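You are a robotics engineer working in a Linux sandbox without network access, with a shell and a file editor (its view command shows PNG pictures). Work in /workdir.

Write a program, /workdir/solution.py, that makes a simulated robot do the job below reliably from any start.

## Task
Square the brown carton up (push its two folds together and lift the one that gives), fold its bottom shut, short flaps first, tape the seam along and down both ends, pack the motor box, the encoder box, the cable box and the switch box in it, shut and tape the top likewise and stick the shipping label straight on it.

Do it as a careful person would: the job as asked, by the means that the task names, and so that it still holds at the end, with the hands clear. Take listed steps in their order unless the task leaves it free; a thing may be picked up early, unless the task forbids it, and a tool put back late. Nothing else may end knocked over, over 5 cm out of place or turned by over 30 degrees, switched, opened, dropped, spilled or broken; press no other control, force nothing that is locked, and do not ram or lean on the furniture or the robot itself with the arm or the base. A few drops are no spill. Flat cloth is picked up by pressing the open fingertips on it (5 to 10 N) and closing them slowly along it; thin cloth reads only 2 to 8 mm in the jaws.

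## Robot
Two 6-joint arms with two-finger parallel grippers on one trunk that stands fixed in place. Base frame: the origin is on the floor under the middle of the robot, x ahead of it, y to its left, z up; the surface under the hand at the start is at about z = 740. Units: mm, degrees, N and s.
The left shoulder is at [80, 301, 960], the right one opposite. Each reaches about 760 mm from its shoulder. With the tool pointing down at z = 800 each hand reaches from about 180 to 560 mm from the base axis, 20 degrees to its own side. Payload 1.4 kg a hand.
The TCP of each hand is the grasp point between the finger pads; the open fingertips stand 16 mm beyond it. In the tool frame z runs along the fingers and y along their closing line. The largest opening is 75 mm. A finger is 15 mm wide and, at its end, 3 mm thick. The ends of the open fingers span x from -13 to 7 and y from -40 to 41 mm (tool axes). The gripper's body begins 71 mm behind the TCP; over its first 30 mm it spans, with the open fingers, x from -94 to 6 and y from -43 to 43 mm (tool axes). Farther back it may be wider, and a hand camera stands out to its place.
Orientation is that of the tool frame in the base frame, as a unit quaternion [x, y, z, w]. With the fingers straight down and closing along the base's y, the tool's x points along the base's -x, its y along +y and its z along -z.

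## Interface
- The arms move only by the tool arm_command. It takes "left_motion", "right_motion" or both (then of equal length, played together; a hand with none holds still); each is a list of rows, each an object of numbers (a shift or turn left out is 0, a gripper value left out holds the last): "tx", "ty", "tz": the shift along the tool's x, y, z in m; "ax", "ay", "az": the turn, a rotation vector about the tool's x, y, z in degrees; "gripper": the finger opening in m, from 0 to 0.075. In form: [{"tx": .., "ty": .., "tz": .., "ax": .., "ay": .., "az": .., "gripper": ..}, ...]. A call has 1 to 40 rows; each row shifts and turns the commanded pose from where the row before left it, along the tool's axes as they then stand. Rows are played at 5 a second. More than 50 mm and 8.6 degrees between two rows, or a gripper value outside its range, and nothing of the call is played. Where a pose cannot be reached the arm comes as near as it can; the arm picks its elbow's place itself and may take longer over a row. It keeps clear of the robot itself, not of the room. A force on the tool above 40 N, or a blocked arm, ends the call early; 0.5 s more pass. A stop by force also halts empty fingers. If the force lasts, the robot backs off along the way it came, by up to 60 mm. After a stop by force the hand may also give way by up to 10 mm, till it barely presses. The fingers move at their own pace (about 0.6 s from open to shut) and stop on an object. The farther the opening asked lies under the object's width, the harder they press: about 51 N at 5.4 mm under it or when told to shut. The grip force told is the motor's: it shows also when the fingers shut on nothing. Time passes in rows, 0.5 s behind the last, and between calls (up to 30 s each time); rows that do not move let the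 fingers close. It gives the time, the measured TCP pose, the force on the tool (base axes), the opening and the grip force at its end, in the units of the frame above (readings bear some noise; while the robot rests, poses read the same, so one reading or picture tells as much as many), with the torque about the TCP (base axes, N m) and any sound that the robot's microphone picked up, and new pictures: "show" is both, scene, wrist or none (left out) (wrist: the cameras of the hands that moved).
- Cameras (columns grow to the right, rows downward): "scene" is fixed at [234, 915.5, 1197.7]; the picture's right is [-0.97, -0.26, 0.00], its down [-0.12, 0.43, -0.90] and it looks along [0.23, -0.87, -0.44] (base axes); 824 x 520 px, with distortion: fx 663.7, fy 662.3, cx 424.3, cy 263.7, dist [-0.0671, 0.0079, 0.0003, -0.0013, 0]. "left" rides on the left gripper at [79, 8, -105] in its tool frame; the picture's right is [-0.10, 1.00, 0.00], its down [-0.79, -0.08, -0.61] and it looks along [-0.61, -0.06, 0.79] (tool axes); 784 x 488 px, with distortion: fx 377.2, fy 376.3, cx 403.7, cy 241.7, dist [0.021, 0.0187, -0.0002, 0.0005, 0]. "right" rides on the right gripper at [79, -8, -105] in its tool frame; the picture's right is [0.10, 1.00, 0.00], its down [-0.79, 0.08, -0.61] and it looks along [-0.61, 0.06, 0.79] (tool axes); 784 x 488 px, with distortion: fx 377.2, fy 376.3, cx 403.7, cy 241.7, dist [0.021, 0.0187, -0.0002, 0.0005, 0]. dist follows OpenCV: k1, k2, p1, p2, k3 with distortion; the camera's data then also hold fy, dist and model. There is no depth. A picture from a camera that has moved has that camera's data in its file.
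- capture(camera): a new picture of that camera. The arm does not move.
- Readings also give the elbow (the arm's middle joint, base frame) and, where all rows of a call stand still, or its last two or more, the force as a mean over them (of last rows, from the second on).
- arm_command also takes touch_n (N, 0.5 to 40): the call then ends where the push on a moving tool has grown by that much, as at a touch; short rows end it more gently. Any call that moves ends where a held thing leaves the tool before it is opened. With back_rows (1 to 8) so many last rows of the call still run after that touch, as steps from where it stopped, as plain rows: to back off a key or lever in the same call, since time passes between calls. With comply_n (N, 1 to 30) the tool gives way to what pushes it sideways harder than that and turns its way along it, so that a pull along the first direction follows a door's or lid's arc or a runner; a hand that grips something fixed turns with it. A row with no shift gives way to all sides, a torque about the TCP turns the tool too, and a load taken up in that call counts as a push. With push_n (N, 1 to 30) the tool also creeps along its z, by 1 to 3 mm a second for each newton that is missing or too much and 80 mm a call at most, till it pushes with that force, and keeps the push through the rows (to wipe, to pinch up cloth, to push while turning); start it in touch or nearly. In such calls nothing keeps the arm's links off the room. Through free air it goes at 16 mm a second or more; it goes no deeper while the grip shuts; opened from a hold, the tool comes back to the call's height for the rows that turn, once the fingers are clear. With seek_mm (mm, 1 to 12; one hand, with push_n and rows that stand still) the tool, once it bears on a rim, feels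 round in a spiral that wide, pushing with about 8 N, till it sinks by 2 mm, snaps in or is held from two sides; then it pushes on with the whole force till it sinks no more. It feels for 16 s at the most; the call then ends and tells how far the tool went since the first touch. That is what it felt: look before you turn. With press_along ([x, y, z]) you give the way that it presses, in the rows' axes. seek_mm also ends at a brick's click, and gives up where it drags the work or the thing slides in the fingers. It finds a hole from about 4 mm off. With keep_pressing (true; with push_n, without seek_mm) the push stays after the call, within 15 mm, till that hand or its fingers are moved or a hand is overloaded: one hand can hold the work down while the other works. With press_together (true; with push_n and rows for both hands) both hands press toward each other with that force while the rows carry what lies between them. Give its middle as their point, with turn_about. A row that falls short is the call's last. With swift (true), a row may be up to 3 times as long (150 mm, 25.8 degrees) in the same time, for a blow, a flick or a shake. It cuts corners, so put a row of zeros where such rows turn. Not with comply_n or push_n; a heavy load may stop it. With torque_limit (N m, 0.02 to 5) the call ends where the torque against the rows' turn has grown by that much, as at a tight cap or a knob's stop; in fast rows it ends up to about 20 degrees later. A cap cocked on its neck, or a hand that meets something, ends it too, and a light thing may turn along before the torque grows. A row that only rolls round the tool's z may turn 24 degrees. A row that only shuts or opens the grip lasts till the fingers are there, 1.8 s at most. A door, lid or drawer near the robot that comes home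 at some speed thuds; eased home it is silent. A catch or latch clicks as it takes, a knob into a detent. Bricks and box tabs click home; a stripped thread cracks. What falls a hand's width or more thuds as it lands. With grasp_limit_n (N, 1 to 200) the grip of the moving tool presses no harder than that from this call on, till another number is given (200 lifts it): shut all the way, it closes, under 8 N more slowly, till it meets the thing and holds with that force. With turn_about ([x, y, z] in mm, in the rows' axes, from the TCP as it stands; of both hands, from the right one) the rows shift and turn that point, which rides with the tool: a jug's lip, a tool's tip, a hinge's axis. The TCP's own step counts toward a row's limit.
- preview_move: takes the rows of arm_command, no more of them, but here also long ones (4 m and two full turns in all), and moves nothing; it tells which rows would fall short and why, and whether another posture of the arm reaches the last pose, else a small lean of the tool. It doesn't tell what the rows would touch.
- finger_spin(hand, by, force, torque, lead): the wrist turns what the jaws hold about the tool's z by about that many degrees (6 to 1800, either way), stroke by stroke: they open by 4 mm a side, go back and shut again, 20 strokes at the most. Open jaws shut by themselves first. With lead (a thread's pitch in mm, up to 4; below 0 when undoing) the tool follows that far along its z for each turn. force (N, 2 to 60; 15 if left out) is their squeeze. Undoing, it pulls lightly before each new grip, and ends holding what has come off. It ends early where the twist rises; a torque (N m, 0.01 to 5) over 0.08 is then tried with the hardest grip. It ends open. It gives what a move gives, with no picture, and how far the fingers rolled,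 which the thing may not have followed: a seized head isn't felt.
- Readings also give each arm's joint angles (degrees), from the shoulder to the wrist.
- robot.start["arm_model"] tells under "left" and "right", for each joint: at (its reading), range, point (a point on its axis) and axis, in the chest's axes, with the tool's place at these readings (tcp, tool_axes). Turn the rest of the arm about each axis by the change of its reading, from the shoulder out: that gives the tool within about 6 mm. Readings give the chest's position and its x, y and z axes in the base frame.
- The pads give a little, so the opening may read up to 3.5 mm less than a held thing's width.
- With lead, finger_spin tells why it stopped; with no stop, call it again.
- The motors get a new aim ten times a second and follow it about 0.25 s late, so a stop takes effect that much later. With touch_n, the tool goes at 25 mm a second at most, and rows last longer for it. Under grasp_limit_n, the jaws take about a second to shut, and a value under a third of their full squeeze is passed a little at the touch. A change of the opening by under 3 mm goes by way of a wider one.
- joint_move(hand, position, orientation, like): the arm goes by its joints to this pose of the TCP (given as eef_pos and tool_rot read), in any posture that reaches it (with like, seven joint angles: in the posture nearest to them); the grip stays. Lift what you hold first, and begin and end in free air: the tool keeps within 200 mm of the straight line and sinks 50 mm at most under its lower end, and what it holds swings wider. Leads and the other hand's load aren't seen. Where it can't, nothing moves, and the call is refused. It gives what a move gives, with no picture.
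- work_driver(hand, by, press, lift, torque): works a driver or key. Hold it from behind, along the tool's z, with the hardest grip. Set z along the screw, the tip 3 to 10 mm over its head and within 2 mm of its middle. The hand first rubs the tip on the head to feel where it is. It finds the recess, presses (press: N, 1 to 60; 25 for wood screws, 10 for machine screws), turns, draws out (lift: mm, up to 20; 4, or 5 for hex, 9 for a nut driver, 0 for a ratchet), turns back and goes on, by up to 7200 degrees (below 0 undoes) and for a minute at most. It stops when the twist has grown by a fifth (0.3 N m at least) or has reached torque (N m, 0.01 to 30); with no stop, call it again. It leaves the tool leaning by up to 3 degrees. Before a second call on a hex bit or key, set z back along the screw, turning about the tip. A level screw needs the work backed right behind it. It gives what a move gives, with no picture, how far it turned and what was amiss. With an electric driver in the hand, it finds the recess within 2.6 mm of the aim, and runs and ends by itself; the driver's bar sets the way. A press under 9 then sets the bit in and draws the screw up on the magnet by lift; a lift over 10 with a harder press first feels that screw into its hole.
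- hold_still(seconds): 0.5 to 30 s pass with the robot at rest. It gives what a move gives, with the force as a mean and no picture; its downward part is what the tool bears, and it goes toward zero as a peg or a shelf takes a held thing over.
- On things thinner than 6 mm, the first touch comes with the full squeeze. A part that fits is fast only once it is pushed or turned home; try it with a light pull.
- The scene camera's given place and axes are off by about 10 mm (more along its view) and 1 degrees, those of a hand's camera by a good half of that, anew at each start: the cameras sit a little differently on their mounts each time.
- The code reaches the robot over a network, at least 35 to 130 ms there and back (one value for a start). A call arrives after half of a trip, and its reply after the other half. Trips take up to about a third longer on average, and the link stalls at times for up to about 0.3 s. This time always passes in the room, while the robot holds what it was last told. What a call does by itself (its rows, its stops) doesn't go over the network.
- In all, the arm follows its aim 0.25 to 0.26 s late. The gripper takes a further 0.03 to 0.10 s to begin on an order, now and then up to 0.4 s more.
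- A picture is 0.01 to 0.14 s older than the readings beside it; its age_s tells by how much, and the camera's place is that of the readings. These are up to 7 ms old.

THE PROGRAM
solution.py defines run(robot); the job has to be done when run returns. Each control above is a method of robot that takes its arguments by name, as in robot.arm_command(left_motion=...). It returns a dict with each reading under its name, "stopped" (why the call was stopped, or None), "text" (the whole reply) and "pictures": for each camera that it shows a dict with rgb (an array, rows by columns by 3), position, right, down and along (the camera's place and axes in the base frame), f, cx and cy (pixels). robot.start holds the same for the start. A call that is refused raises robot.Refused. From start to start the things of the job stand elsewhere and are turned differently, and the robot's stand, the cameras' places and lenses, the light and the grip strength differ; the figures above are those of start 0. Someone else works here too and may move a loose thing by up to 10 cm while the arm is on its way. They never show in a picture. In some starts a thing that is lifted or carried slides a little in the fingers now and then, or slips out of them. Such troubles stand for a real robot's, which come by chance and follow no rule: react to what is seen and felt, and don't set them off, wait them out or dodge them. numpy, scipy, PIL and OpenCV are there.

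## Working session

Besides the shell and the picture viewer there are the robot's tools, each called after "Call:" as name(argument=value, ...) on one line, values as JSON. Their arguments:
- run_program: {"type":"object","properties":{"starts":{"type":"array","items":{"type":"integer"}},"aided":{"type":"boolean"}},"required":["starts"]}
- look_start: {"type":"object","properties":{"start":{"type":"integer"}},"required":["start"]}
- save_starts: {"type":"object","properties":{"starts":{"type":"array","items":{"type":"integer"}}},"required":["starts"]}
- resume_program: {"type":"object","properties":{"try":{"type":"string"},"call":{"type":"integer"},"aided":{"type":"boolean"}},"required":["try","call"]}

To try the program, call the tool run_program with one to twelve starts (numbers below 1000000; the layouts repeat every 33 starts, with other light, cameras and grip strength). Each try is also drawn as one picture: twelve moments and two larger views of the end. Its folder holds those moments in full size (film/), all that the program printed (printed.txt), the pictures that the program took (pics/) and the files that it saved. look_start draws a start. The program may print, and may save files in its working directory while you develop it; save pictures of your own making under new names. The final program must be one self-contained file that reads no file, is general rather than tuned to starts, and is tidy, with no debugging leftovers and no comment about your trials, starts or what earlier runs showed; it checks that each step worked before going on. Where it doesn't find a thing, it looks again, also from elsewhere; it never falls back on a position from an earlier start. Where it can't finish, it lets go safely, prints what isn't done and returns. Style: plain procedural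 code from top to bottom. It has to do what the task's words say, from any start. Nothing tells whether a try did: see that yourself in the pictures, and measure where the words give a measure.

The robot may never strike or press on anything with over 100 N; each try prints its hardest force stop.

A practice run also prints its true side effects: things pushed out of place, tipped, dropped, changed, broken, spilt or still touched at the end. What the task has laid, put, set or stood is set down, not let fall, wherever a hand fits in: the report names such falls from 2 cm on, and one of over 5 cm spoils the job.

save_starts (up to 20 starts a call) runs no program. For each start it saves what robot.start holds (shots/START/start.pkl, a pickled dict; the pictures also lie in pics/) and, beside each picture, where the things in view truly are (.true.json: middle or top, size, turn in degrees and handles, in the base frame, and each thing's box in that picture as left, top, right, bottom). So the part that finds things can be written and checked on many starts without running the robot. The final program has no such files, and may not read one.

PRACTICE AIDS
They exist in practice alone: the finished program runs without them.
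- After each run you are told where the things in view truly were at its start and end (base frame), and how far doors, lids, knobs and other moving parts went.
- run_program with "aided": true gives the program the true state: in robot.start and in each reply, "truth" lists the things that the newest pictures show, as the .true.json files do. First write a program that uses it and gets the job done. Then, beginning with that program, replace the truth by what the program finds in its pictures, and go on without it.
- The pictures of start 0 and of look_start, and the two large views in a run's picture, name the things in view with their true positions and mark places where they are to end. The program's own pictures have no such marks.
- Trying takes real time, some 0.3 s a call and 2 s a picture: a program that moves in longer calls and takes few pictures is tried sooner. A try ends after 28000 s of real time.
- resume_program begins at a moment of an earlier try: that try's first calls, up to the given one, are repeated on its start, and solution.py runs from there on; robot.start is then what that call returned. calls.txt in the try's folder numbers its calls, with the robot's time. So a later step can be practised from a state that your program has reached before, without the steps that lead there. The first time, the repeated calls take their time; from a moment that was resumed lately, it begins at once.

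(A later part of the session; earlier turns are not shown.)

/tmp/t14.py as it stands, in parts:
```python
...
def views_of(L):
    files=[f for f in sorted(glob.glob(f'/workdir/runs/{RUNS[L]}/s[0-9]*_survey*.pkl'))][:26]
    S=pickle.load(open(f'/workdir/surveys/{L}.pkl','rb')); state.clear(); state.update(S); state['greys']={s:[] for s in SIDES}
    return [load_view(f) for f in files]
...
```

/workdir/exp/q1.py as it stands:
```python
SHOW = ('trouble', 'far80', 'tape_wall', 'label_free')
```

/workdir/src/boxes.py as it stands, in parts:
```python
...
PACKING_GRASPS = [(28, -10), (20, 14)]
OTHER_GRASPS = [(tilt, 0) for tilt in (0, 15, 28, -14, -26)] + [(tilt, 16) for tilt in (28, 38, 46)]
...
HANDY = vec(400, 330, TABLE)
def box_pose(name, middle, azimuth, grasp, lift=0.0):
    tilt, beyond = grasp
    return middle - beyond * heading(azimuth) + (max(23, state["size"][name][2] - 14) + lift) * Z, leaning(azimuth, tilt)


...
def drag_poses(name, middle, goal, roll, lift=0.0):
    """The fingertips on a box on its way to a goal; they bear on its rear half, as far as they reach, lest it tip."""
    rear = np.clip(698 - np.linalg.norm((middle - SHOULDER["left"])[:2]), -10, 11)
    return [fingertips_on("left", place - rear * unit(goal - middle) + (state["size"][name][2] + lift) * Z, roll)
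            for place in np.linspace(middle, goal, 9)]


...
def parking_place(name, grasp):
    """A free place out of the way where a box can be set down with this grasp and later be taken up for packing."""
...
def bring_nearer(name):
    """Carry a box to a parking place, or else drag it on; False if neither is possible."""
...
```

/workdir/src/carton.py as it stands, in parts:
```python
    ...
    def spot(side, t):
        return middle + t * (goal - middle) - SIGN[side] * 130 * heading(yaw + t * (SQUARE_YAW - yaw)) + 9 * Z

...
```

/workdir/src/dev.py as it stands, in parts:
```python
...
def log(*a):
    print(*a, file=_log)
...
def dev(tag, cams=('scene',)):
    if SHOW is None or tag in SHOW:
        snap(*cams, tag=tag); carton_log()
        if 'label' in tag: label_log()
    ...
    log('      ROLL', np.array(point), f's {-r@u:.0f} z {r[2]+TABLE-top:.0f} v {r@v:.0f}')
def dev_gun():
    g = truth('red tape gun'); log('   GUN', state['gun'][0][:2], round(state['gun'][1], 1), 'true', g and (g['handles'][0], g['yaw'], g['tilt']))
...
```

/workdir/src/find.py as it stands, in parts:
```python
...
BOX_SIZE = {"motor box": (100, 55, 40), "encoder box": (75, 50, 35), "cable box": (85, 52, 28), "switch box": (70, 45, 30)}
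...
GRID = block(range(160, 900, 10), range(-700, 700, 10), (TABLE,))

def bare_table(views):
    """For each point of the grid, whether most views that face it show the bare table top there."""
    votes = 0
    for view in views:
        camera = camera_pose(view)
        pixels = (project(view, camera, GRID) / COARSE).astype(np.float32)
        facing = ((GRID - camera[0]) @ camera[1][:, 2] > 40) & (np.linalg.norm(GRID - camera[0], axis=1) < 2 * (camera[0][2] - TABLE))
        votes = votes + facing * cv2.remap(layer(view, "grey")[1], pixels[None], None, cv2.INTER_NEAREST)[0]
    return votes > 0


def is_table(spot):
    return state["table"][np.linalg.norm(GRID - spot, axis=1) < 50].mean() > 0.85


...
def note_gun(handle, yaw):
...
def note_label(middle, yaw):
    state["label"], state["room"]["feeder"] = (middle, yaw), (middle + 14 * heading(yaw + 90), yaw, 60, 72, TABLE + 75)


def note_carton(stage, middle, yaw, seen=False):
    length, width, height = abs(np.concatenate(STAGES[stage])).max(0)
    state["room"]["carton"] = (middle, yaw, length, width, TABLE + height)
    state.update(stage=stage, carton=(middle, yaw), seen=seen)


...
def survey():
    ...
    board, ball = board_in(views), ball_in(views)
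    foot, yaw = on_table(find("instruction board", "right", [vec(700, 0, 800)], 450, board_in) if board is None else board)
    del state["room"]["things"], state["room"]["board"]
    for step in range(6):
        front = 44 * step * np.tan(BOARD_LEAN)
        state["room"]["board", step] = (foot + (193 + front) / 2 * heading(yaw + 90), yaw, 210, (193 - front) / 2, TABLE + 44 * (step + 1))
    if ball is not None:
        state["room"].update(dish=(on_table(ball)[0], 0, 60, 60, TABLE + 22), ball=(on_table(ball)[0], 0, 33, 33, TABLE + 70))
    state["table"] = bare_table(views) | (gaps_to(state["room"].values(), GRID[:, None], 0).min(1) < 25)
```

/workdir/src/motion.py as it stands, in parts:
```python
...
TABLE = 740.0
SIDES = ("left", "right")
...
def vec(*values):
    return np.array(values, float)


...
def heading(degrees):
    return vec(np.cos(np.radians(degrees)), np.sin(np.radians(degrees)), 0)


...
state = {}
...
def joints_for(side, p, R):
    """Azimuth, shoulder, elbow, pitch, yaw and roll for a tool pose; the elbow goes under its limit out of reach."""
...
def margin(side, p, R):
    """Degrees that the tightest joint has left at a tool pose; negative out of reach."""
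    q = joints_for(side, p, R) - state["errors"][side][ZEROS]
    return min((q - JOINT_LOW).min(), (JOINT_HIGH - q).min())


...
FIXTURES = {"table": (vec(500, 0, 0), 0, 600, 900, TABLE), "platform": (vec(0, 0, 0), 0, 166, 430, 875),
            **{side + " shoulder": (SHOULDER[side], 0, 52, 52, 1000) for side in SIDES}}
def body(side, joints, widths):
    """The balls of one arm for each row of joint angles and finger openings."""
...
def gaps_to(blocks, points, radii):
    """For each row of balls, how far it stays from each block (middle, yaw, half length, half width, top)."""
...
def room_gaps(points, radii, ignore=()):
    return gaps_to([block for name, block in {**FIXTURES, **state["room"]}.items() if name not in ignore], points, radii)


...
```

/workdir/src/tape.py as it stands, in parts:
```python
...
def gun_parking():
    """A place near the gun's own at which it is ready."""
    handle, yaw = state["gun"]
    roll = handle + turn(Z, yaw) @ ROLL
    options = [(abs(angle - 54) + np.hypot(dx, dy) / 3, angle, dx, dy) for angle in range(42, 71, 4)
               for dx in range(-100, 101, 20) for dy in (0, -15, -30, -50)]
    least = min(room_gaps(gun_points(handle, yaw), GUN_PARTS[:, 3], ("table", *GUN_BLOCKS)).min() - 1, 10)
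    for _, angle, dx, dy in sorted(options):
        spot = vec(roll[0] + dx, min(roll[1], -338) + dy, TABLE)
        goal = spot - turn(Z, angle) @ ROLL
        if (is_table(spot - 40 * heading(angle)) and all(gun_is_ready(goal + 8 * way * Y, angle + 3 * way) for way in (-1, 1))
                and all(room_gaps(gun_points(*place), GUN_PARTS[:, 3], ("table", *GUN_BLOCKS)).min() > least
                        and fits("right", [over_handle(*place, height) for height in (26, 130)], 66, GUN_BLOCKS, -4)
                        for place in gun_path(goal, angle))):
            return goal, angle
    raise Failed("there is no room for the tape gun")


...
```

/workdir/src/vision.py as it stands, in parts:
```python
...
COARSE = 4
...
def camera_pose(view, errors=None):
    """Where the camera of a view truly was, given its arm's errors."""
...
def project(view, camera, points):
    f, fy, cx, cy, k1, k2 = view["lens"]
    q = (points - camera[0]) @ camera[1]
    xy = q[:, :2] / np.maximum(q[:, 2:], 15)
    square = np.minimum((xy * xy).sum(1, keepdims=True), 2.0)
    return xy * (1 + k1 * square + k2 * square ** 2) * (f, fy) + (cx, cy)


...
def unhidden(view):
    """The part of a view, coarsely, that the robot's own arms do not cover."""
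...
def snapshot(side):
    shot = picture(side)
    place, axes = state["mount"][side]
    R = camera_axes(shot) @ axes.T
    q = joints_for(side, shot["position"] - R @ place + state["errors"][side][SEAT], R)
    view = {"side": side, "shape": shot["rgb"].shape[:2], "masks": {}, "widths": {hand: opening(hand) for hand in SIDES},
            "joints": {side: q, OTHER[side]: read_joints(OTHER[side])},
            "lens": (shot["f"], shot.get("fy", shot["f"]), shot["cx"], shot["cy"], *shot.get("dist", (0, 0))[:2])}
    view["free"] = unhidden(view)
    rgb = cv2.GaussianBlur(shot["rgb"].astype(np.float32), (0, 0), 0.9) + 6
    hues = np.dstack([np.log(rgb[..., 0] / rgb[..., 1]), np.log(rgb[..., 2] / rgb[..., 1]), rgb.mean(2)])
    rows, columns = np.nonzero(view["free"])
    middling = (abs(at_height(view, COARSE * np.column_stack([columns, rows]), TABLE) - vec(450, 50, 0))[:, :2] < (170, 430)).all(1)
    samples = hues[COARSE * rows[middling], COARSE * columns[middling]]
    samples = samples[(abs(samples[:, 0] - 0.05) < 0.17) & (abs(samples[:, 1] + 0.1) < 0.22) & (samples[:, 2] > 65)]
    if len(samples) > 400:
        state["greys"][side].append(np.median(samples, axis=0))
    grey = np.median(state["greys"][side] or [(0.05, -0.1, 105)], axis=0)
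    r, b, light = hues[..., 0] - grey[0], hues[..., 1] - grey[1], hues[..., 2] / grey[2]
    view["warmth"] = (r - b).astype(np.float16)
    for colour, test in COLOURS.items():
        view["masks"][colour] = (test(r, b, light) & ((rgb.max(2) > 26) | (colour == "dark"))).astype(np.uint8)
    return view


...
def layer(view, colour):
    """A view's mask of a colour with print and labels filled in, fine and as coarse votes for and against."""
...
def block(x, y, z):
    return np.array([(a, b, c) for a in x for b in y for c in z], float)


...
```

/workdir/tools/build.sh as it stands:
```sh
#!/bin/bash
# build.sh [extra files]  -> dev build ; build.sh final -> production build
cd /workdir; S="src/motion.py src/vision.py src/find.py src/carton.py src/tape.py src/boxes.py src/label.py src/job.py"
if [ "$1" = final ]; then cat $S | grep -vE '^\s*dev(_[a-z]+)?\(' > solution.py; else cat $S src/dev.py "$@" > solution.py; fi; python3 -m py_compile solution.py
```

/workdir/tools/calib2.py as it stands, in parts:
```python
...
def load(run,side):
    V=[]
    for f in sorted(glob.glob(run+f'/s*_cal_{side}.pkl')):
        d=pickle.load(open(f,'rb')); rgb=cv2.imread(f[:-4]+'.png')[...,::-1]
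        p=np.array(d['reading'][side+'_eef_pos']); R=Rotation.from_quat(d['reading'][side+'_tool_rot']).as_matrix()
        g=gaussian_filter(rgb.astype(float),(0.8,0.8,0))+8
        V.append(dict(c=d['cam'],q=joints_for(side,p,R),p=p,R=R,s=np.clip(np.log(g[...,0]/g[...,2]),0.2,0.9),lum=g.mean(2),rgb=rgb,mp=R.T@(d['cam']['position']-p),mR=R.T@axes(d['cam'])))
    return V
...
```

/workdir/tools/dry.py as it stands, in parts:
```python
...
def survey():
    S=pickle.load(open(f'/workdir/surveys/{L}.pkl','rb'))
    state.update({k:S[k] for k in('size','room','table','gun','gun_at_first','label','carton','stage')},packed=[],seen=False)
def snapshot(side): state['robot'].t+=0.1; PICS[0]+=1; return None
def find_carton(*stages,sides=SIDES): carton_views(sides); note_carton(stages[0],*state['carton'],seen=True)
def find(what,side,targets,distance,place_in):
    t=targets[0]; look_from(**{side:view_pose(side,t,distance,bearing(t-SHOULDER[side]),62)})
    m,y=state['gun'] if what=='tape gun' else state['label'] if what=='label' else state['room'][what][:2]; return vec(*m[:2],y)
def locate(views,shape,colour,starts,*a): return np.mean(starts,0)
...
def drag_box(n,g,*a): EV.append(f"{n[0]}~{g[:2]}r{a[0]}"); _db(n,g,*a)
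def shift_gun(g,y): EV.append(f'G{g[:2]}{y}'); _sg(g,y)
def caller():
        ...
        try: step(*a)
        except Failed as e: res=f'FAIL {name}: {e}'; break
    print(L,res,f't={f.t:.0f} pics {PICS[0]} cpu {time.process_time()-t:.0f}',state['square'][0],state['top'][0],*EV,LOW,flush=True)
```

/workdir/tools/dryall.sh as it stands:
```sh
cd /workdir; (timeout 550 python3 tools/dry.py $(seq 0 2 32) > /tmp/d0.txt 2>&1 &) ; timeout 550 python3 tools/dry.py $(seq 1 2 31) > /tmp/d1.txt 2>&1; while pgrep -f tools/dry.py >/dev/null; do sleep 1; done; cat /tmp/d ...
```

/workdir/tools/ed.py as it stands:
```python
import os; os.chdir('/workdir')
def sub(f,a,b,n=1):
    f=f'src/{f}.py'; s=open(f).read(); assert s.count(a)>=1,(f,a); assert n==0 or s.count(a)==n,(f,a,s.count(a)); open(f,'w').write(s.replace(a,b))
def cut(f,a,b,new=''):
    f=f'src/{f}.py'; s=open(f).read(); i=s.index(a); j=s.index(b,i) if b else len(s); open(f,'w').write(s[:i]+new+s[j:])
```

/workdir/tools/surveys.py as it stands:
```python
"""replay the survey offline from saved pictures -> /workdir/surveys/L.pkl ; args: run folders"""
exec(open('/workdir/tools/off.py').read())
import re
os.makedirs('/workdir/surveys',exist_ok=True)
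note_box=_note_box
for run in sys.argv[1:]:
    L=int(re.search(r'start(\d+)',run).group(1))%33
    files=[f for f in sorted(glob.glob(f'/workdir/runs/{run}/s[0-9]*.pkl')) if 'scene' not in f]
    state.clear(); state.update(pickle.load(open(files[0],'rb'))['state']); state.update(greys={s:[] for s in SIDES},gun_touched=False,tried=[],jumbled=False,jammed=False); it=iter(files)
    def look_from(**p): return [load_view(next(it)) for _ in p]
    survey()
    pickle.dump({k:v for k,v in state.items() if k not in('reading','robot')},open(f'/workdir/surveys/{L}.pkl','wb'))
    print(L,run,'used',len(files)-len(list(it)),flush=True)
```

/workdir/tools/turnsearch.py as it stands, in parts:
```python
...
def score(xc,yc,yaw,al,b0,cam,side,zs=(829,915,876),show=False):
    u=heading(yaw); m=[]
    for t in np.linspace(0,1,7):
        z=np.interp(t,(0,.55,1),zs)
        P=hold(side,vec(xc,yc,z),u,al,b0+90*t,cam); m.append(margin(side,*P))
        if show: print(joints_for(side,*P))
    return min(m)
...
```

View /tmp/a.png

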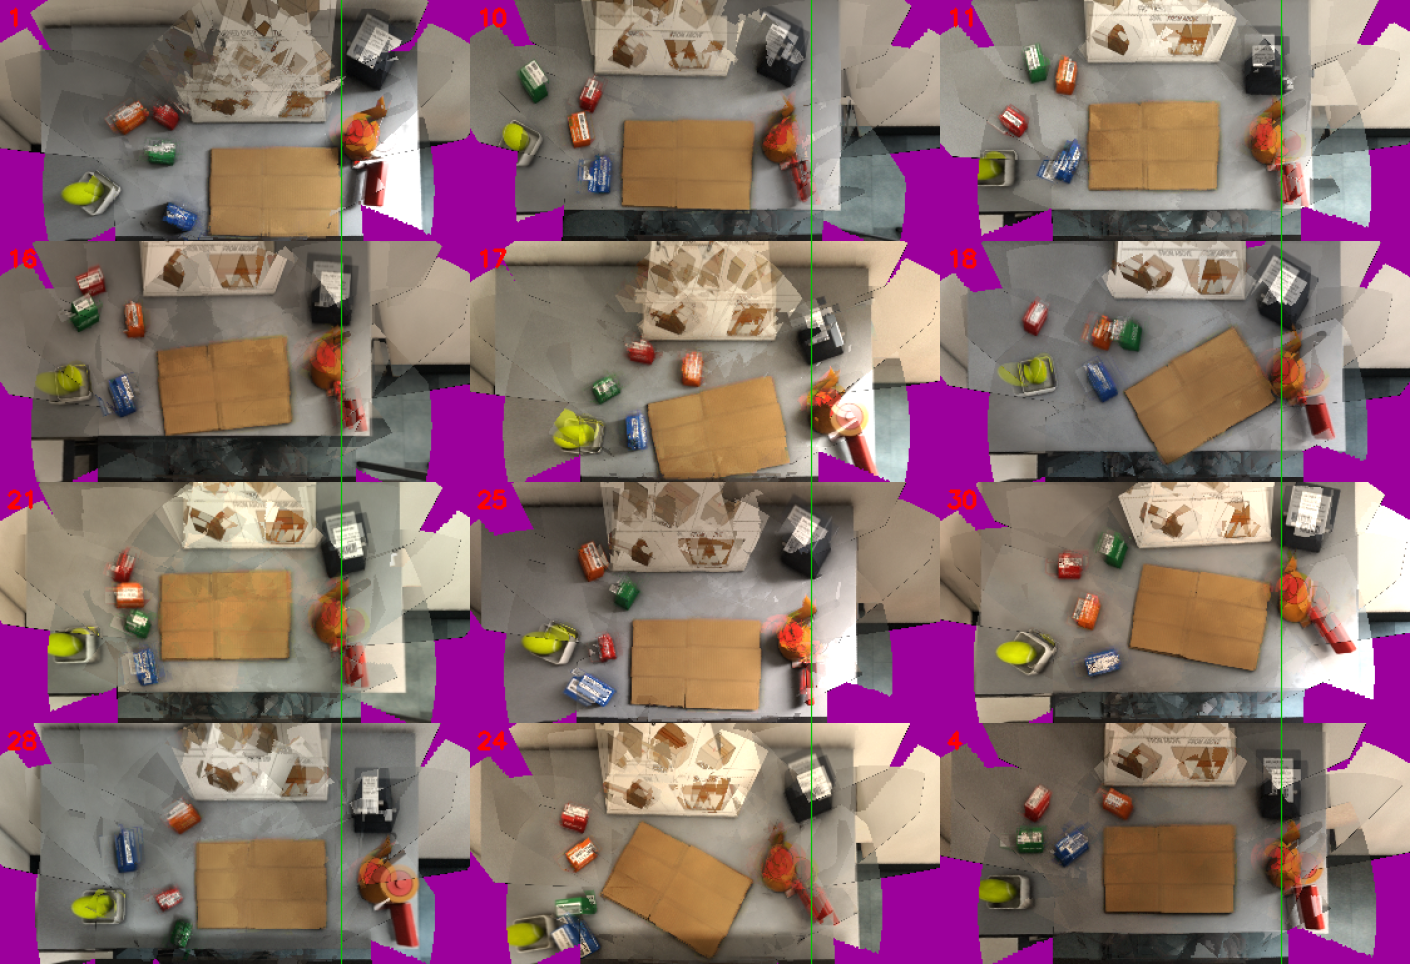

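```bash
cd /workdir; cat > /tmp/e3.py <<'EOF'
exec(open('/workdir/tools/ed.py').read())
sub('vision','''    view["warmth"] = (r - b).astype(np.float16)
''','''    view.update(warmth=(r - b).astype(np.float16), light=np.log(light).astype(np.float16))
''')
cut('find','def bare_table(','def is_table(','''def on_table_top(view, points, image, scale=1):
    """What an image of a view shows at points of the table top, and which of them it faces unhidden."""
    camera = camera_pose(view)
    pixels, rays_out = project(view, camera, points).astype(np.float32)[None], points - camera[0]
    facing = (rays_out @ camera[1][:, 2] > 40) & (np.linalg.norm(rays_out, axis=1) < 2 * (camera[0][2] - TABLE))
    free = cv2.remap(view["free"].astype(np.uint8), pixels / COARSE, None, cv2.INTER_NEAREST)[0]
    return cv2.remap(image.astype(np.float32), pixels / scale, None, cv2.INTER_LINEAR)[0], facing & (free > 0)


def bare_table(views):
    """For each point of the grid, whether most views that face it show the bare table top there."""
    return sum(np.multiply(*on_table_top(view, GRID, layer(view, "grey")[1], COARSE)) for view in views) > 0


def right_edge(views):
    """How far the table reaches to the right: the line beyond the tape gun across which all views change in brightness."""
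    handle, yaw = state["gun"]
    ys = np.arange(min(handle[1] + 133 * np.sin(np.radians(yaw)), state["label"][0][1]) - 50, -720, -3)
    steps, counts = 0, 0
    for view in views:
        light, seen = (a.reshape(-1, len(ys)) for a in on_table_top(view, block(handle[0] + np.arange(0, 500, 10), ys, (TABLE,)), view["light"]))
        seen = seen[:, 3:] & seen[:, :-3]
        steps, counts = steps + (np.minimum(abs(light[:, 3:] - light[:, :-3]), 0.2) * seen).sum(0), counts + seen.sum(0)
    dev_edge(ys, steps / (counts + 40))
    return ys[1 + np.argmax(steps / (counts + 40))]


''')
sub('find','''    state["table"] = bare_table(views)''','''    state["table_edge"] = right_edge(views)
    state["table"] = bare_table(views)''')
s=open('src/dev.py').read()
if 'dev_edge' not in s: open('src/dev.py','w').write(s.replace('def dev_gun():','''def dev_edge(ys, score):
    k = np.argmax(score); far = abs(np.arange(len(score)) - k) > 7; state['edge_score'] = (ys[k + 1], score[k], ys[1 + np.argmax(score * far)], (score * far).max()); log('   EDGE', state['edge_score'])
def dev_gun():'''))
EOF
python3 /tmp/e3.py; tools/build.sh exp/q1.py; cat > /tmp/t15.py <<'EOF'
import sys; A=sys.argv[1:]; sys.argv=sys.argv[:1]
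exec(open('/tmp/t14.py').read())
for L in map(int,A):
    V=views_of(L); e=right_edge(V); print(L,np.round(state['edge_score'],2).tolist(),end=' | ',flush=True)
    S=pickle.load(open(f'/workdir/surveys/{L}.pkl','rb')); S['table_edge']=e; S['table']=bare_table(V) | (gaps_to(state["room"].values(), GRID[:, None], 0).min(1) < 25); pickle.dump(S,open(f'/workdir/surveys/{L}.pkl','wb'))
EOF
(python3 /tmp/t15.py $(seq 0 16) > /tmp/a.txt 2>&1 &); python3 /tmp/t15.py $(seq 17 32) > /tmp/b.txt 2>&1; sleep 6; cat /tmp/a.txt /tmp/b.txt
```

```text
0 [-475.71, 0.12, -421.71, 0.06] | 1 [-581.42, 0.12, -473.42, 0.08] | 2 [-429.27, 0.12, -363.27, 0.07] | 3 [-530.85, 0.13, -413.85, 0.07] | 4 [-481.77, 0.11, -427.77, 0.06] | 5 [-578.83, 0.13, -518.83, 0.06] | 6 [-479.95, 0.13, -386.95, 0.07] | 7 [-478.3, 0.14, -436.3, 0.05] | 8 [-530.43, 0.11, -482.43, 0.05] | 9 [-525.2, 0.1, -462.2, 0.06] | 10 [-430.38, 0.11, -313.38, 0.07] | 11 [-432.7, 0.11, -372.7, 0.05] | 12 [-530.04, 0.1, -479.04, 0.05] | 13 [-581.91, 0.11, -521.91, 0.05] | 14 [-529.82, 0.11, -424.82, 0.09] | 15 [-480.45, 0.12, -369.45, 0.06] | 16 [-431.85, 0.12, -371.85, 0.08] | 17 [-530.28, 0.1, -461.28, 0.04] | 18 [-533.03, 0.09, -434.03, 0.05] | 19 [-529.69, 0.09, -436.69, 0.06] | 20 [-529.1, 0.11, -475.1, 0.07] | 21 [-532.73, 0.1, -409.73, 0.07] | 22 [-530.09, 0.09, -464.09, 0.07] | 23 [-575.58, 0.12, -479.58, 0.05] | 24 [-476.19, 0.1, -398.19, 0.05] | 25 [-480.23, 0.14, -366.23, 0.05] | 26 [-530.88, 0.12, -434.88, 0.07] | 27 [-530.82, 0.11, -458.82, 0.07] | 28 [-581.25, 0.09, -527.25, 0.04] | 29 [-578.62, 0.11, -518.62, 0.04] | 30 [-577.53, 0.1, -460.53, 0.08] | 31 [-530.07, 0.12, -485.07, 0.07] | 32 [-480.97, 0.12, -426.97, 0.06] | 
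```

```bash
cd /workdir; cat > /tmp/e4.py <<'EOF'
exec(open('/workdir/tools/ed.py').read())
sub('find','''    dev_edge(ys, steps / (counts + 40))
    return ys[1 + np.argmax(steps / (counts + 40))]
''','''    steps = steps / (counts + 40)
    dev_edge(ys, steps)
    return ys[np.nonzero(steps > 0.85 * steps.max())[0][-1]]
''')
sub('tape','''        if (is_table(spot - 40 * heading(angle)) and all(''','''        safe = spot[1] > state["table_edge"] + 55 and spot[0] > state["gun_at_first"][0][0] + 25
        if (safe and all(''')
sub('tape','for dy in (0, -15, -30, -50)]','for dy in (0, -15, -30, -50, -70)]')
s=open('tools/dry.py').read(); open('tools/dry.py','w').write(s.replace("'table','gun',","'table','table_edge','gun',").replace("EV.append(f'G{g[:2]}{y}')","EV.append(f'G{g[:2]}{y:.0f}')"))
EOF
python3 /tmp/e4.py; (python3 tools/dry.py 1 10 11 16 > /tmp/a.txt &) ; python3 tools/dry.py 18 21 25 12 > /tmp/b.txt; sleep 3; cat /tmp/a.txt /tmp/b.txt | cut -c1-330; cat src/boxes.py
```

```text
1 FAIL taking the label: the label is out of reach t=683 pics 59 cpu 12 360.0 400.0 G[ 319. -533.]54 e>[400. 350.] m>[425. 450.] s>[400. 350.] G[ 302. -403.]-8 {'plan come_over': '-3 l:platform 0s', 'plan set_box_down': '-2 l:platform 0s', 'plan carton_views': "-46 r:('board', 3) 0s", 'plan slide': "-47 r:('board', 3) 0s", 'plan
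10 ok t=698 pics 58 cpu 11 400.0 430.0 G[ 374. -491.]54 e>[375. 350.] G[ 309. -294.]15 {}
11 ok t=696 pics 58 cpu 11 400.0 430.0 G[ 350. -491.]54 e>[400. 350.] G[ 302. -343.]10 {}
16 ok t=724 pics 62 cpu 10 400.0 430.0 G[ 400. -491.]54 e~[441. 360.]r0 s~[515. 390.]r108 G[ 352. -342.]10 {}
18 ok t=727 pics 62 cpu 12 400.0 430.0 G[ 390. -509.]54 m>[325. 325.] e>[325. 425.] s>[350. 325.] G[ 325. -414.]14 {}
21 ok t=728 pics 62 cpu 12 422.6142878055393 430.0 G[ 337. -511.]54 e>[400. 350.] c>[500. 375.] m>[300. 325.] G[ 306. -348.]8 {'fold_short_flapsL': -2}
25 ok t=712 pics 60 cpu 11 400.0 430.0 G[ 342. -491.]54 s>[325. 325.] m>[475. 350.] G[ 248. -321.]3 {}
12 FAIL packing the motor box: the motor box cannot be taken up t=452 pics 44 cpu 12 400.0 430.0 G[ 338. -496.]54 e>[400. 350.] s>[300. 325.] s>[500. 350.] e>[350. 350.] e>[400. 375.] e>[325. 325.] e>[375. 350.] e>[325. 350.] e>[325. 300.] e>[425. 425.] {}


# ---------------------------------------------------------------- boxes
# A grasp is the tilt of the fingers and how far the box's middle lies beyond the TCP.
# The boxes go into two stacks at the right end, which leaves the left short flap room to be bent far in.

PACKING_GRASPS = [(28, -10), (20, 14)]
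OTHER_GRASPS = [(tilt, 0) for tilt in (0, 15, 28, -14, -26)] + [(tilt, 16) for tilt in (28, 38, 46)]
STACK_ALONG, STACK_ACROSS = 46, {"motor box": -34, "encoder box": 35, "cable box": -34, "switch box": 35}
FLOOR, HIGHEST_STACK = TABLE + 6, 88
HANDY = vec(400, 330, TABLE)


def box_pose(name, middle, azimuth, grasp, lift=0.0):
    tilt, beyond = grasp
    return middle - beyond * heading(azimuth) + (max(23, state["size"][name][2] - 14) + lift) * Z, leaning(azimuth, tilt)


def box_balls(name, middle, yaw):
    length, width, height = state["size"][name]
    return np.array([middle + a * (length / 2 - 14) * heading(yaw) + b * (width / 2 - 14) * heading(yaw + 90) + height / 2 * Z
                     for a in (-1, 0, 1) for b in (-1, 1)])


def box_gap(name, middle, yaw):
    """How far a box at this place would be from the other things."""
    return room_gaps(box_balls(name, middle, yaw)[None], 17, (name, "table")).min()


def in_the_way(name, middle, yaw, spare=0):
    return gaps_to(state["needed"], box_balls(name, middle, yaw)[None], 17).min() < spare


def tried_before(name, middle, how):
    return any(tried == (name, how) and np.linalg.norm(place - middle) < 10 for tried, place in state["tried"])


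def can_grasp(name, middle, azimuth, grasp):
    poses = [box_pose(name, middle, azimuth, grasp, lift) for lift in (0, 50)]
    return not tried_before(name, middle, grasp) and fits("left", poses, state["size"][name][1] + 16, (name,))


def best_grasp(name, middle, yaw, grasps):
    """The first of the grasps that fits, with the way along the box in which the fingers lean; or None."""
    for grasp in grasps:
        ways = [azimuth for azimuth in (yaw, yaw + 180) if can_grasp(name, middle, azimuth, grasp)]
        if ways:
            return max(ways, key=lambda azimuth: margin("left", *box_pose(name, middle, azimuth, grasp))), grasp
    return None


def come_over(name, width, pose_at):
    """Look at a box and bring the hand over it; returns its place and how far it is turned, or None if it has been moved."""
    middle, yaw = state["room"][name][:2]
    for looked_twice in (False, True):
        find_box(name, middle)
        now, turned = state["room"][name][0], wrap(state["room"][name][1] - yaw, 180)
        if np.linalg.norm(now - middle) > 12 or abs(turned) > 10:
            return None
        swing(left=pose_at(now, turned), grips={"left": width})
        covered = coverage([snapshot("left")], box_shape(state["size"][name]), (*now[:2], yaw + turned), BOX_COLOUR[name])
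        dev_note('hover', covered)
        if looked_twice or covered > 0.7:
            return now, turned


def pick_box(name, azimuth, grasp):
    """Take a box up; False if it has been moved, so that the grasp has to be chosen anew."""
    width = state["size"][name][1]
    state["tried"].append(((name, grasp), state["room"][name][0]))
    seen = come_over(name, min(75, width + 24), lambda middle, turned: box_pose(name, middle, azimuth + turned, grasp, 50))
    if seen is None:
        return False
    middle, azimuth = seen[0], azimuth + seen[1]
    move(speed=90, left=box_pose(name, middle, azimuth, grasp))
    require(abs(measured("left")[0][2] - aim("left")[0][2]) < 13, f"the fingers came down on the {name}")
    grip(left=width - 8)
    dev('grasped')
    require(abs(opening("left") - width + 0.8) < 4, f"the fingers missed the {name}")
    p, R = aim("left")
    state["carried"]["left"] = [(*R.T @ (ball - p), 18) for ball in box_balls(name, middle, azimuth)]
    state["box"] = name, middle, azimuth, grasp
    del state["room"][name]
    move(speed=120, left=box_pose(name, middle, azimuth, grasp, 50))
    return True


def holds_box():
    return state["box"] is not None and opening("left") > state["size"][state["box"][0]][1] - 5


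def let_go_of_box(name):
    require(holds_box(), f"the {name} slipped out of the fingers")
    state["carried"]["left"], state["box"] = [], None
    grip(left=state["size"][name][1] + 11)


def set_box_down(name, middle, azimuth, grasp):
    swing(left=box_pose(name, middle, azimuth, grasp, 50))
    move(speed=90, left=box_pose(name, middle, azimuth, grasp, -2))
    let_go_of_box(name)
    note_box(name, middle, azimuth)
    move(speed=120, left=box_pose(name, middle, azimuth, grasp, 50))


def drag_poses(name, middle, goal, roll, lift=0.0):
    """The fingertips on a box on its way to a goal; they bear on its rear half, as far as they reach, lest it tip."""
    rear = np.clip(698 - np.linalg.norm((middle - SHOULDER["left"])[:2]), -10, 11)
    return [fingertips_on("left", place - rear * unit(goal - middle) + (state["size"][name][2] + lift) * Z, roll)
            for place in np.linspace(middle, goal, 9)]


def drag_box(name, goal, roll):
    state["tried"].append(((name, roll), state["room"][name][0]))
    seen = come_over(name, 0, lambda middle, _: drag_poses(name, middle, goal, roll, 35)[0])
    if seen is None:
        return
    way = drag_poses(name, seen[0], goal, roll)
    move(speed=60, left=[shifted(way[0], -6 * Z), pressing("left", way[0], -7 * Z)])
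    move(speed=80, left=[pressing("left", pose, 3.5 * unit(goal - seen[0]) - 7 * Z) for pose in way])
    dev('dragged')
    move(speed=120, left=[way[-1], shifted(way[-1], 35 * Z)])
    note_box(name, goal, state["room"][name][1])
    find_box(name, goal)


def parking_place(name, grasp):
    """A free place out of the way where a box can be set down with this grasp and later be taken up for packing."""
    spots = [vec(x, y, TABLE) for x in range(225, 620, 25) for y in range(200, 560, 25)]
    spots = [spot for spot in spots if is_table(spot) and np.linalg.norm(spot - state["room"][name][0]) > 40]
    for spot in sorted(spots, key=lambda spot: np.linalg.norm(spot - HANDY)):
        for way in (0, -30, 30, -60, 60, -90, 90):
            if (box_gap(name, spot, way) > 26 and not in_the_way(name, spot, way, 6) and can_grasp(name, spot, way, grasp)
                    and best_grasp(name, spot, way, PACKING_GRASPS)):
                return spot, way
    return None


def dragging_goal(name):
    """Where a box can be dragged to in a straight line, nearer to the left hand, and with which roll of the hand; or None."""
    middle, yaw = state["room"][name][:2]
    goals = [middle + length * heading(way) for way in range(0, 360, 15) for length in range(40, 241, 25)]
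    goals = [goal for goal in goals if np.linalg.norm(goal - HANDY) < np.linalg.norm(middle - HANDY) - 25]
    least = min(box_gap(name, middle, yaw) - 1, 10)
    for goal in sorted(goals, key=lambda goal: np.linalg.norm(goal - HANDY) + 0.5 * np.linalg.norm(goal - middle)):
        if box_gap(name, goal, yaw) > 20 and is_table(goal) and all(box_gap(name, place, yaw) > least for place in np.linspace(middle, goal, 9)):
            for roll in (0, 60, -60, 90, -90, 108, -108):
                if (not tried_before(name, middle, roll) and margin("left", *drag_poses(name, middle, goal, roll, 35)[0]) > 8
                        and fits("left", drag_poses(name, middle, goal, roll), 0, (name,), 5)):
                    return goal, roll
    return None


def bring_nearer(name):
    """Carry a box to a parking place, or else drag it on; False if neither is possible."""
    for grasp in OTHER_GRASPS:
        taking = best_grasp(name, *state["room"][name][:2], [grasp])
        parking = taking and parking_place(name, grasp)
        if parking:
            if pick_box(name, *taking):
                set_box_down(name, *parking, grasp)
            return True
    dragging = dragging_goal(name)
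    if dragging:
        drag_box(name, *dragging)
    return bool(dragging)


def move_a_box(names):
    """Bring one of these boxes nearer, or else another one that may be in their way."""
    def distance(name):
        return np.linalg.norm(state["room"][name][0] - HANDY)

    others = [name for name in BOX_SIZE if name in state["room"] and name not in names]
    for name in sorted(names, key=distance) + sorted(others, key=lambda name: np.linalg.norm(state["room"][name][0] - state["room"][names[0]][0])):
        if bring_nearer(name):
            return
    raise Failed(f"the {names[0]} is out of reach")


def feel_down(pose_at, height):
    """Lower the held box in steps till it stops following; returns the height above the carton's floor at which it rests."""
    lags = []
    for height in range(height, -25, -7):
        move(speed=60, left=pose_at(height))
        lags.append(measured("left")[0][2] - aim("left")[0][2])
        if lags[-1] > min(lags) + 9 or lags[-1] > 16:
            break
    move(left=pose_at(height + lags[-1] - 2))
    return height + lags[-1]


def lower_into_carton(name, grasp):
    """Lower the held box onto its stack, or else the other one; the hand passes the flaps' edges in the middle of the opening."""
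    (middle, yaw), (u, v) = state["carton"], axes_of(state["carton"][1])

    def in_opening(height, tilt, aside=0.0):
        return middle + (4.5 + 1.68 * tilt) * u + aside * v + (height - TABLE) * Z, leaning(yaw, tilt)

    def slot(height):
        return box_pose(name, middle + STACK_ALONG * u + across * v, yaw, grasp, FLOOR + height - TABLE - 2)

    way_in = [shifted(in_opening(985, grasp[0] + 6), -16 * u), in_opening(910, grasp[0])]
    swing(left=way_in[0])
    for across in STACK_ACROSS[name] * vec(1, -1):
        height = sum(state["size"][other][2] for other in state["packed"] if STACK_ACROSS[other] == across)
        lower_way = [way_in[1], in_opening(865, grasp[0], 0.6 * across), slot(85 if state["jumbled"] else height + 30)]
        move(speed=110, left=lower_way)
        if not state["jumbled"]:
            move(speed=60, left=slot(height))
        if state["jumbled"] or measured("left")[0][2] > aim("left")[0][2] + 15:
            state["jumbled"], height = True, feel_down(slot, 85)
        dev('in')
        if height + state["size"][name][2] < HIGHEST_STACK or across != STACK_ACROSS[name]:
            break
        state["jumbled"] = True
    let_go_of_box(name)
    state["packed"].append(name)
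    move(speed=140, left=lower_way[::-1] + way_in[:1])


def lies_in_carton(name):
    """Look into the open carton for a box."""
    (middle, yaw), (u, v) = state["carton"], axes_of(state["carton"][1])
    for azimuth in (-60, 0):
        views = look_from(left=view_pose("left", middle + 30 * Z, 380, azimuth, 78))
        spots = [vec(*spot, TABLE) - middle for spot in spots_of(views, BOX_COLOUR[name], 35, 900)]
        if any(abs(spot @ u) < LONG / 2 - 10 and abs(spot @ v) < WIDE / 2 - 10 for spot in spots):
            return True
    return False


def find_lost_boxes():
    """Look for boxes that have slipped out of the fingers; one that fell into the carton stays there."""
    for name in BOX_SIZE:
        if name not in state["room"] and name not in state["packed"]:
            if state["stage"] == "open at the top" and lies_in_carton(name):
                state["packed"].append(name)
                state["jumbled"] = True
            else:
                find_box(name, state["lost_at"])
```

```bash
cd /workdir; cat > /tmp/t16.py <<'EOF'
exec(open('/workdir/tools/off.py').read())
np.set_printoptions(precision=0,suppress=True)
S=pickle.load(open('/workdir/surveys/12.pkl','rb')); state.update(S); state['errors']={s:np.zeros(16) for s in SIDES}
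name='motor box'; m,yaw=state['room'][name][:2]; print(m,yaw)
for n in ('encoder box','switch box'): del state['room'][n]
N=list({**FIXTURES,**state['room']})
def rep(poses,w):
    J=np.array([joints_for('left',*p) for p in poses]); g=room_gaps(*body('left',J,np.full(len(J),w))).min(0); g[N.index(name)]=99
    return f"m{min(margin('left',*p) for p in poses):4.0f} {J[0]} g{g.min():4.0f} {N[g.argmin()]}"
for g in PACKING_GRASPS+OTHER_GRASPS+[(-38,0),(-26,-14)]:
    print(g,*[rep([box_pose(name,m,az,g,l) for l in (0,50)],71) for az in (yaw,yaw+180)],sep=' | ')
for roll in (0,60,-60,90,-90,108,-108):
    print(roll,rep(drag_poses(name,m,m+vec(100,0,0),roll),0))
EOF
python3 /tmp/t16.py
```

```text
[230. 274. 740.] 119.20493004056163
(28, -10) | m -20 [ -16.   14.  148.   39.   19. -138.] g  -8 platform | m   9 [ -0.  -2. 166.   1. -24.  57.] g -21 platform
(20, 14) | m -19 [ -16.   11.  149.   34.   14. -137.] g  -1 platform | m  11 [ -0.  -3. 164.   8. -17.  59.] g -28 platform
(0, 0) | m   3 [   5.    0.  163.   17.    0. -115.] g -19 platform | m  24 [-19.  10. 151.  18.   0.  42.] g  -5 platform
(15, 0) | m -11 [  -9.    6.  155.   29.   12. -129.] g -11 platform | m  15 [ -9.   1. 160.   9. -12.  51.] g -18 platform
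(28, 0) | m -23 [ -18.   15.  146.   40.   19. -141.] g  -3 platform | m   9 [  3.  -3. 166.   3. -25.  61.] g -26 platform
(-14, 0) | m   8 [  20.    4.  167.    6.  -14. -100.] g -28 platform | m  34 [-25.  22. 141.  29.   8.  35.] g   9 table
(-26, 0) | m   8 [ 32.  14. 167.   0. -26. -87.] g -33 platform | m  38 [-29.  32. 132.  38.  13.  29.] g   9 table
(28, 16) | m -25 [ -21.   17.  143.   42.   18. -143.] g   5 platform | m   8 [  9.  -4. 167.   6. -26.  67.] g -34 platform
(38, 16) | m -33 [ -25.   26.  135.   52.   21. -151.] g  12 platform | m   7 [ 20.  -1. 168.   5. -37.  78.] g -38 platform
(46, 16) | m -38 [ -28.   33.  128.   60.   23. -156.] g   4 carton | m   8 [ 29.   5. 167.   7. -46.  89.] g -40 platform
(-38, 0) | m  11 [ 42.  27. 164.  -1. -37. -74.] g -36 platform | m  30 [-32.  43. 122.  49.  17.  24.] g   9 table
(-26, -14) | m   9 [ 38.  14. 166.   3. -26. -80.] g -40 platform | m  37 [-31.  34. 129.  40.  13.  28.] g   9 table
0 m  19 [ -9.  -6. 156.  20.  -0.   0.] g -20 left shoulder
60 m  14 [-24. -10. 161.  20.   3.  45.] g  -6 platform
-60 m  14 [  5. -10. 161.  20.  -3. -45.] g  -5 platform
90 m  10 [-28. -15. 165.  20.   3.  72.] g -21 platform
-90 m  10 [  9. -15. 165.  20.  -3. -72.] g -10 platform
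108 m   7 [-29. -19. 168.  21.   3.  89.] g -25 platform
-108 m   7 [ 10. -19. 168.  21.  -3. -89.] g -23 platform
```

```bash
cd /workdir; cat > /tmp/e5.py <<'EOF'
exec(open('/workdir/tools/ed.py').read())
sub('boxes','HANDY = vec(400, 330, TABLE)','HANDY, ASIDE = vec(400, 330, TABLE), vec(530, 430, TABLE)')
sub('boxes','def parking_place(name, grasp):','def parking_place(name, grasp, near):')
sub('boxes','np.linalg.norm(spot - HANDY)','np.linalg.norm(spot - near)')
sub('boxes','def bring_nearer(name):','def shift_box(name, near):')
sub('boxes','parking_place(name, grasp)\n','parking_place(name, grasp, near)\n')
sub('boxes','"""Bring one of these boxes nearer, or else another one that may be in their way."""','"""Bring one of these boxes to a handy place, or else put another one aside that may be in their way."""')
sub('boxes','if bring_nearer(name):','if shift_box(name, HANDY if name in names else ASIDE):')
EOF
python3 /tmp/e5.py; python3 tools/dry.py 12 | cut -c1-400; cat src/label.py
```

```text
12 FAIL packing the motor box: the motor box cannot be taken up t=451 pics 44 cpu 14 400.0 430.0 G[ 338. -496.]54 e>[400. 350.] s>[300. 325.] s>[525. 425.] e>[475. 500.] s>[575. 425.] e>[475. 425.] e>[500. 475.] e>[475. 400.] e>[475. 450.] e>[500. 375.] {}


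# ---------------------------------------------------------------- label

LABEL_LENGTH, LABEL_BITE = 114.0, 15.0
LABEL_ON_CARTON = [block((-57, 57), (-38, 38), (UPRIGHT_TOP - 2 - TABLE,))]
PINCH = vec(-3, 0, 15)


def pinch_off_line(point, azimuth):
    """How far the right fingertips stand to the left of a level line, and by how much they are turned from it."""
    return vec((tip("right", PINCH) - point) @ heading(azimuth + 90), wrap(bearing(measured("right")[1][:, 2]) - azimuth))


def take_label():
    """Pinch the end that stands out from the feeder and peel the label off; notes how it sits in the fingers."""
    rest("left")
    find_label(state["label"][0])
    middle, yaw = state["label"]
    bite = middle + (LABEL_BITE - LABEL_LENGTH / 2) * heading(yaw + 90) + 73 * Z

    def poses(skew, tilt):
        return [at(bite - back * heading(yaw + 90 + skew) + lift * Z, leaning(yaw + 90 + skew, tilt, 90), PINCH)
                for back, lift in ((50, 60), (35, 2), (0, 0), (15, 12), (30, 42), (50, 100))]

    grasps = [(skew, tilt) for gap in (8, 0) for skew in (0, -12, 12, -24, 24) for tilt in (66, 60, 54)
              if fits("right", poses(skew, tilt), 34, ("feeder",), gap)]
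    require(grasps, "the label is out of reach")
    above, before, pinching, *peeling = poses(*grasps[0])
    swing(right=above, grips={"right": 34})
    move(speed=80, right=before)
    move(speed=40, right=pinching)
    grip(2, right=0)
    state["label_in_hand"] = pinch_off_line(middle, yaw + 90)
    dev_note('label in hand', grasps[0], *state["label_in_hand"])
    move(speed=45, right=peeling)
    view = snapshot("right")
    require(coverage([view], LABEL_ON_FEEDER, (*middle[:2], yaw), "white") < 0.5, "the label stayed on the feeder")
    state["carried"]["right"] = [(-3, 0, z, 30) for z in (45, 85)]


def dab(spot, yaw, lift=0.0, push=0.0):
    return pressing("left", at(spot + lift * Z, leaning(yaw, 30, -90), PINCH), -push * Z)


def lay_label():
    """Lay the label's free end on the near flap, hold it there and let go of the other end."""
    (middle, yaw), (u, v) = state["carton"], axes_of(state["carton"][1])
    place = middle - 42 * v
    free_end = place + (UPRIGHT_TOP - 2 - TABLE) * Z - (LABEL_LENGTH / 2 - 11) * u
    aside, skew = state["label_in_hand"]

    def held(slope, lift=0.0, back=0.0, tilt=66):
        reach = (LABEL_LENGTH - LABEL_BITE) * (np.cos(np.radians(slope)) * u + np.sin(np.radians(slope)) * Z)
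        return at(free_end + reach + lift * Z + back * u - aside * v, leaning(yaw + 180 + skew, tilt, 90), PINCH)

    swing(right=held(38, 45), left=dab(free_end - 30 * u, yaw, 80), grips={"left": 0})
    move(speed=50, right=held(38, 15))
    dev_note('label hover', *pinch_off_line(place, yaw + 180))
    aside, skew = 2 * state["label_in_hand"] - pinch_off_line(place, yaw + 180)
    move(speed=50, right=[held(38), held(28), held(18), held(9)])
    dev_note('label laid', *pinch_off_line(place, yaw + 180))
    move(speed=60, left=[dab(free_end + along * u, yaw, *how) for along in (12, 40) for how in ((14,), (0, 8), (0, 8), (14,))][:-1])
    state["carried"]["right"], state["label"] = [], (place, yaw)
    grip(2, right=10)
    move(speed=60, right=[held(9, 0, 25), held(9, 25, 55, 60), held(9, 70, 95, 45)])
    dev('label_free')
    move(speed=110, left=dab(free_end + 40 * u, yaw, 30))


def press_label():
    """Press the label down all over, and see that it lies straight."""
    (middle, yaw), (u, v) = state["label"], axes_of(state["label"][1])
    spots = [middle + (UPRIGHT_TOP - 2 - TABLE) * Z + along * u + (k % 3 - 1) * 23 * v for k, along in enumerate(range(-49, 50, 7))]
    swing(left=dab(spots[0], yaw, 30), grips={"left": 0})
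    move(speed=110, left=[dab(spot, yaw, *how) for spot in spots for how in ((16,), (0, 8), (0, 8), (0, 8), (16,))] + [dab(spots[-1], yaw, 70)])
    place = locate(find_carton(state["stage"]), LABEL_ON_CARTON, "white", around(middle, yaw, 60, 30), 0.35)
    dev_label(place)
    require(place is not None, "the label is not to be seen on the carton")
    state["label"] = on_table(place)
    require(abs(wrap(place[2] - state["carton"][1], 90)) < 10, "the label does not lie straight")
```

```bash
cd /workdir; python3 - <<'EOF'
s=open('tools/dry.py').read()
s=s.replace("res=f'FAIL {name}: {e}'; break","res=f'FAIL {name}: {e}'; pickle.dump({k:v for k,v in state.items() if k not in('robot','reading')},open(f'/tmp/fail{L}.pkl','wb')); break")
open('tools/dry.py','w').write(s)
EOF
python3 tools/dry.py 12 | cut -c1-100; tools/build.sh exp/q1.py; sed -i "s#/workdir/surveys/12.pkl#/tmp/fail12.pkl#; /^for n in ('encoder/d" /tmp/t16.py; echo "
for g in ((-14,0),(-26,0)): print(g,best_grasp(name,m,yaw,[g]),parking_place(name,g,HANDY))
print({k:v[0][:2] for k,v in state['room'].items()})" >> /tmp/t16.py; python3 /tmp/t16.py | sed -n '4p;7,8p;21,30p'
```

```text
12 FAIL packing the motor box: the motor box cannot be taken up t=451 pics 44 cpu 17 400.0 430.0 G[ 
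(0, 0) | m   3 [   5.    0.  163.   17.    0. -115.] g -19 platform | m  24 [-19.  10. 151.  18.   0.  42.] g  -5 platform
(-14, 0) | m   8 [  20.    4.  167.    6.  -14. -100.] g -28 platform | m  34 [-25.  22. 141.  29.   8.  35.] g  -6 carton
(-26, 0) | m   8 [ 32.  14. 167.   0. -26. -87.] g -33 platform | m  38 [-29.  32. 132.  38.  13.  29.] g -34 carton
(-14, 0) None (array([375., 350., 740.]), 0)
(-26, 0) None (array([375., 350., 740.]), 0)
{'carton': array([400.,  20.]), 'motor box': array([230., 274.]), 'cable box': array([626., 295.]), 'feeder': array([ 606., -337.]), ('board', 0): array([741., -14.]), ('board', 1): array([753., -13.]), ('board', 2): array([764., -13.]), ('board', 3): array([775., -13.]), ('board', 4): array([786., -13.]), ('board', 5): array([797., -13.]), 'dish': array([295., 473.]), 'ball': array([295., 473.]), 'roll': array([ 396., -374.]), 'handle': array([ 344., -488.]), 'roller': array([ 476., -337.]), 'switch box': array([575., 425.]), 'encoder box': array([500., 375.])}
```

```bash
cd /workdir; for d in runs/099_* runs/100_* runs/098_* runs/094_*; do echo $d $(stat -c %y $d/s001* | head -1 | cut -c12-19) $(stat -c %y $d/log.txt | cut -c12-19) $(stat -c %y $d/film.png | cut -c12-19); done | sort -k2; nproc
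```

```text
runs/094_start6 19:31:13 19:49:46 00:00:00
runs/094_start13 19:31:13 20:03:21 00:00:00
runs/098_start16 20:22:31 20:25:13 00:00:00
runs/098_start2 20:22:34 20:36:11 00:00:00
runs/099_start3 20:42:18 20:44:11 00:00:00
runs/099_start10 20:42:18 20:44:12 00:00:00
runs/099_start15 20:42:18 20:44:12 00:00:00
runs/099_start17 20:42:18 20:44:28 00:00:00
runs/099_start8 20:42:49 20:44:41 00:00:00
runs/099_start1 20:42:52 20:44:42 00:00:00
runs/099_start14 20:42:52 20:44:42 00:00:00
runs/099_start5 20:42:52 20:44:42 00:00:00
runs/099_start9 20:43:23 20:45:11 00:00:00
runs/099_start11 20:43:24 20:45:06 00:00:00
runs/099_start12 20:43:26 20:45:12 00:00:00
runs/099_start7 20:43:27 20:45:09 00:00:00
runs/100_start29 20:46:02 20:47:49 00:00:00
runs/100_start27 20:46:02 20:47:52 00:00:00
runs/100_start26 20:46:03 20:47:41 00:00:00
runs/100_start20 20:46:04 20:47:48 00:00:00
runs/100_start21 20:46:28 20:48:10 00:00:00
runs/100_start30 20:46:29 20:48:15 00:00:00
runs/100_start19 20:46:31 20:48:16 00:00:00
runs/100_start25 20:46:32 20:48:17 00:00:00
runs/100_start28 20:46:58 20:48:48 00:00:00
runs/100_start22 20:47:00 20:48:52 00:00:00
runs/100_start18 20:47:02 20:48:52 00:00:00
runs/100_start24 20:47:02 20:48:53 00:00:00
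2
```

```bash
cd /workdir; cat > /tmp/e6.py <<'EOF'
exec(open('/workdir/tools/ed.py').read())
sub('boxes','(0, 15, 28, -14, -26)','(0, 15, 28, -14, -7, -26)')
s=open('tools/dry.py').read()
s=s.replace("packed=[],seen=False)\n","""packed=[],seen=False)
    if os.environ.get('NOISE'):
        rng=np.random.default_rng(int(os.environ['NOISE'])*100+L); J=lambda m,y:(m+vec(*rng.normal(0,4,2),0),y+rng.normal(0,1.2))
        for n in BOX_SIZE: note_box(n,*J(*state['room'][n][:2]))
        note_gun(*J(*state['gun'])); note_label(*J(*state['label'])); note_carton('flat',*J(*state['carton'])); state['table_edge']+=rng.normal(4,3)
""")
open('tools/dry.py','w').write(s)
EOF
python3 /tmp/e6.py; (python3 tools/dry.py 12 > /tmp/a.txt &); python3 tools/dry.py 16 | cut -c1-200; sleep 8; cut -c1-200 /tmp/a.txt; tools/build.sh exp/q1.py
```

```text
16 ok t=724 pics 62 cpu 14 400.0 430.0 G[ 400. -491.]54 e~[441. 360.]r0 s~[515. 390.]r108 G[ 352. -342.]10 {}
12 ok t=730 pics 62 cpu 16 400.0 430.0 G[ 338. -496.]54 e>[400. 350.] s>[300. 325.] m>[500. 375.] G[ 266. -413.]6 {}
```

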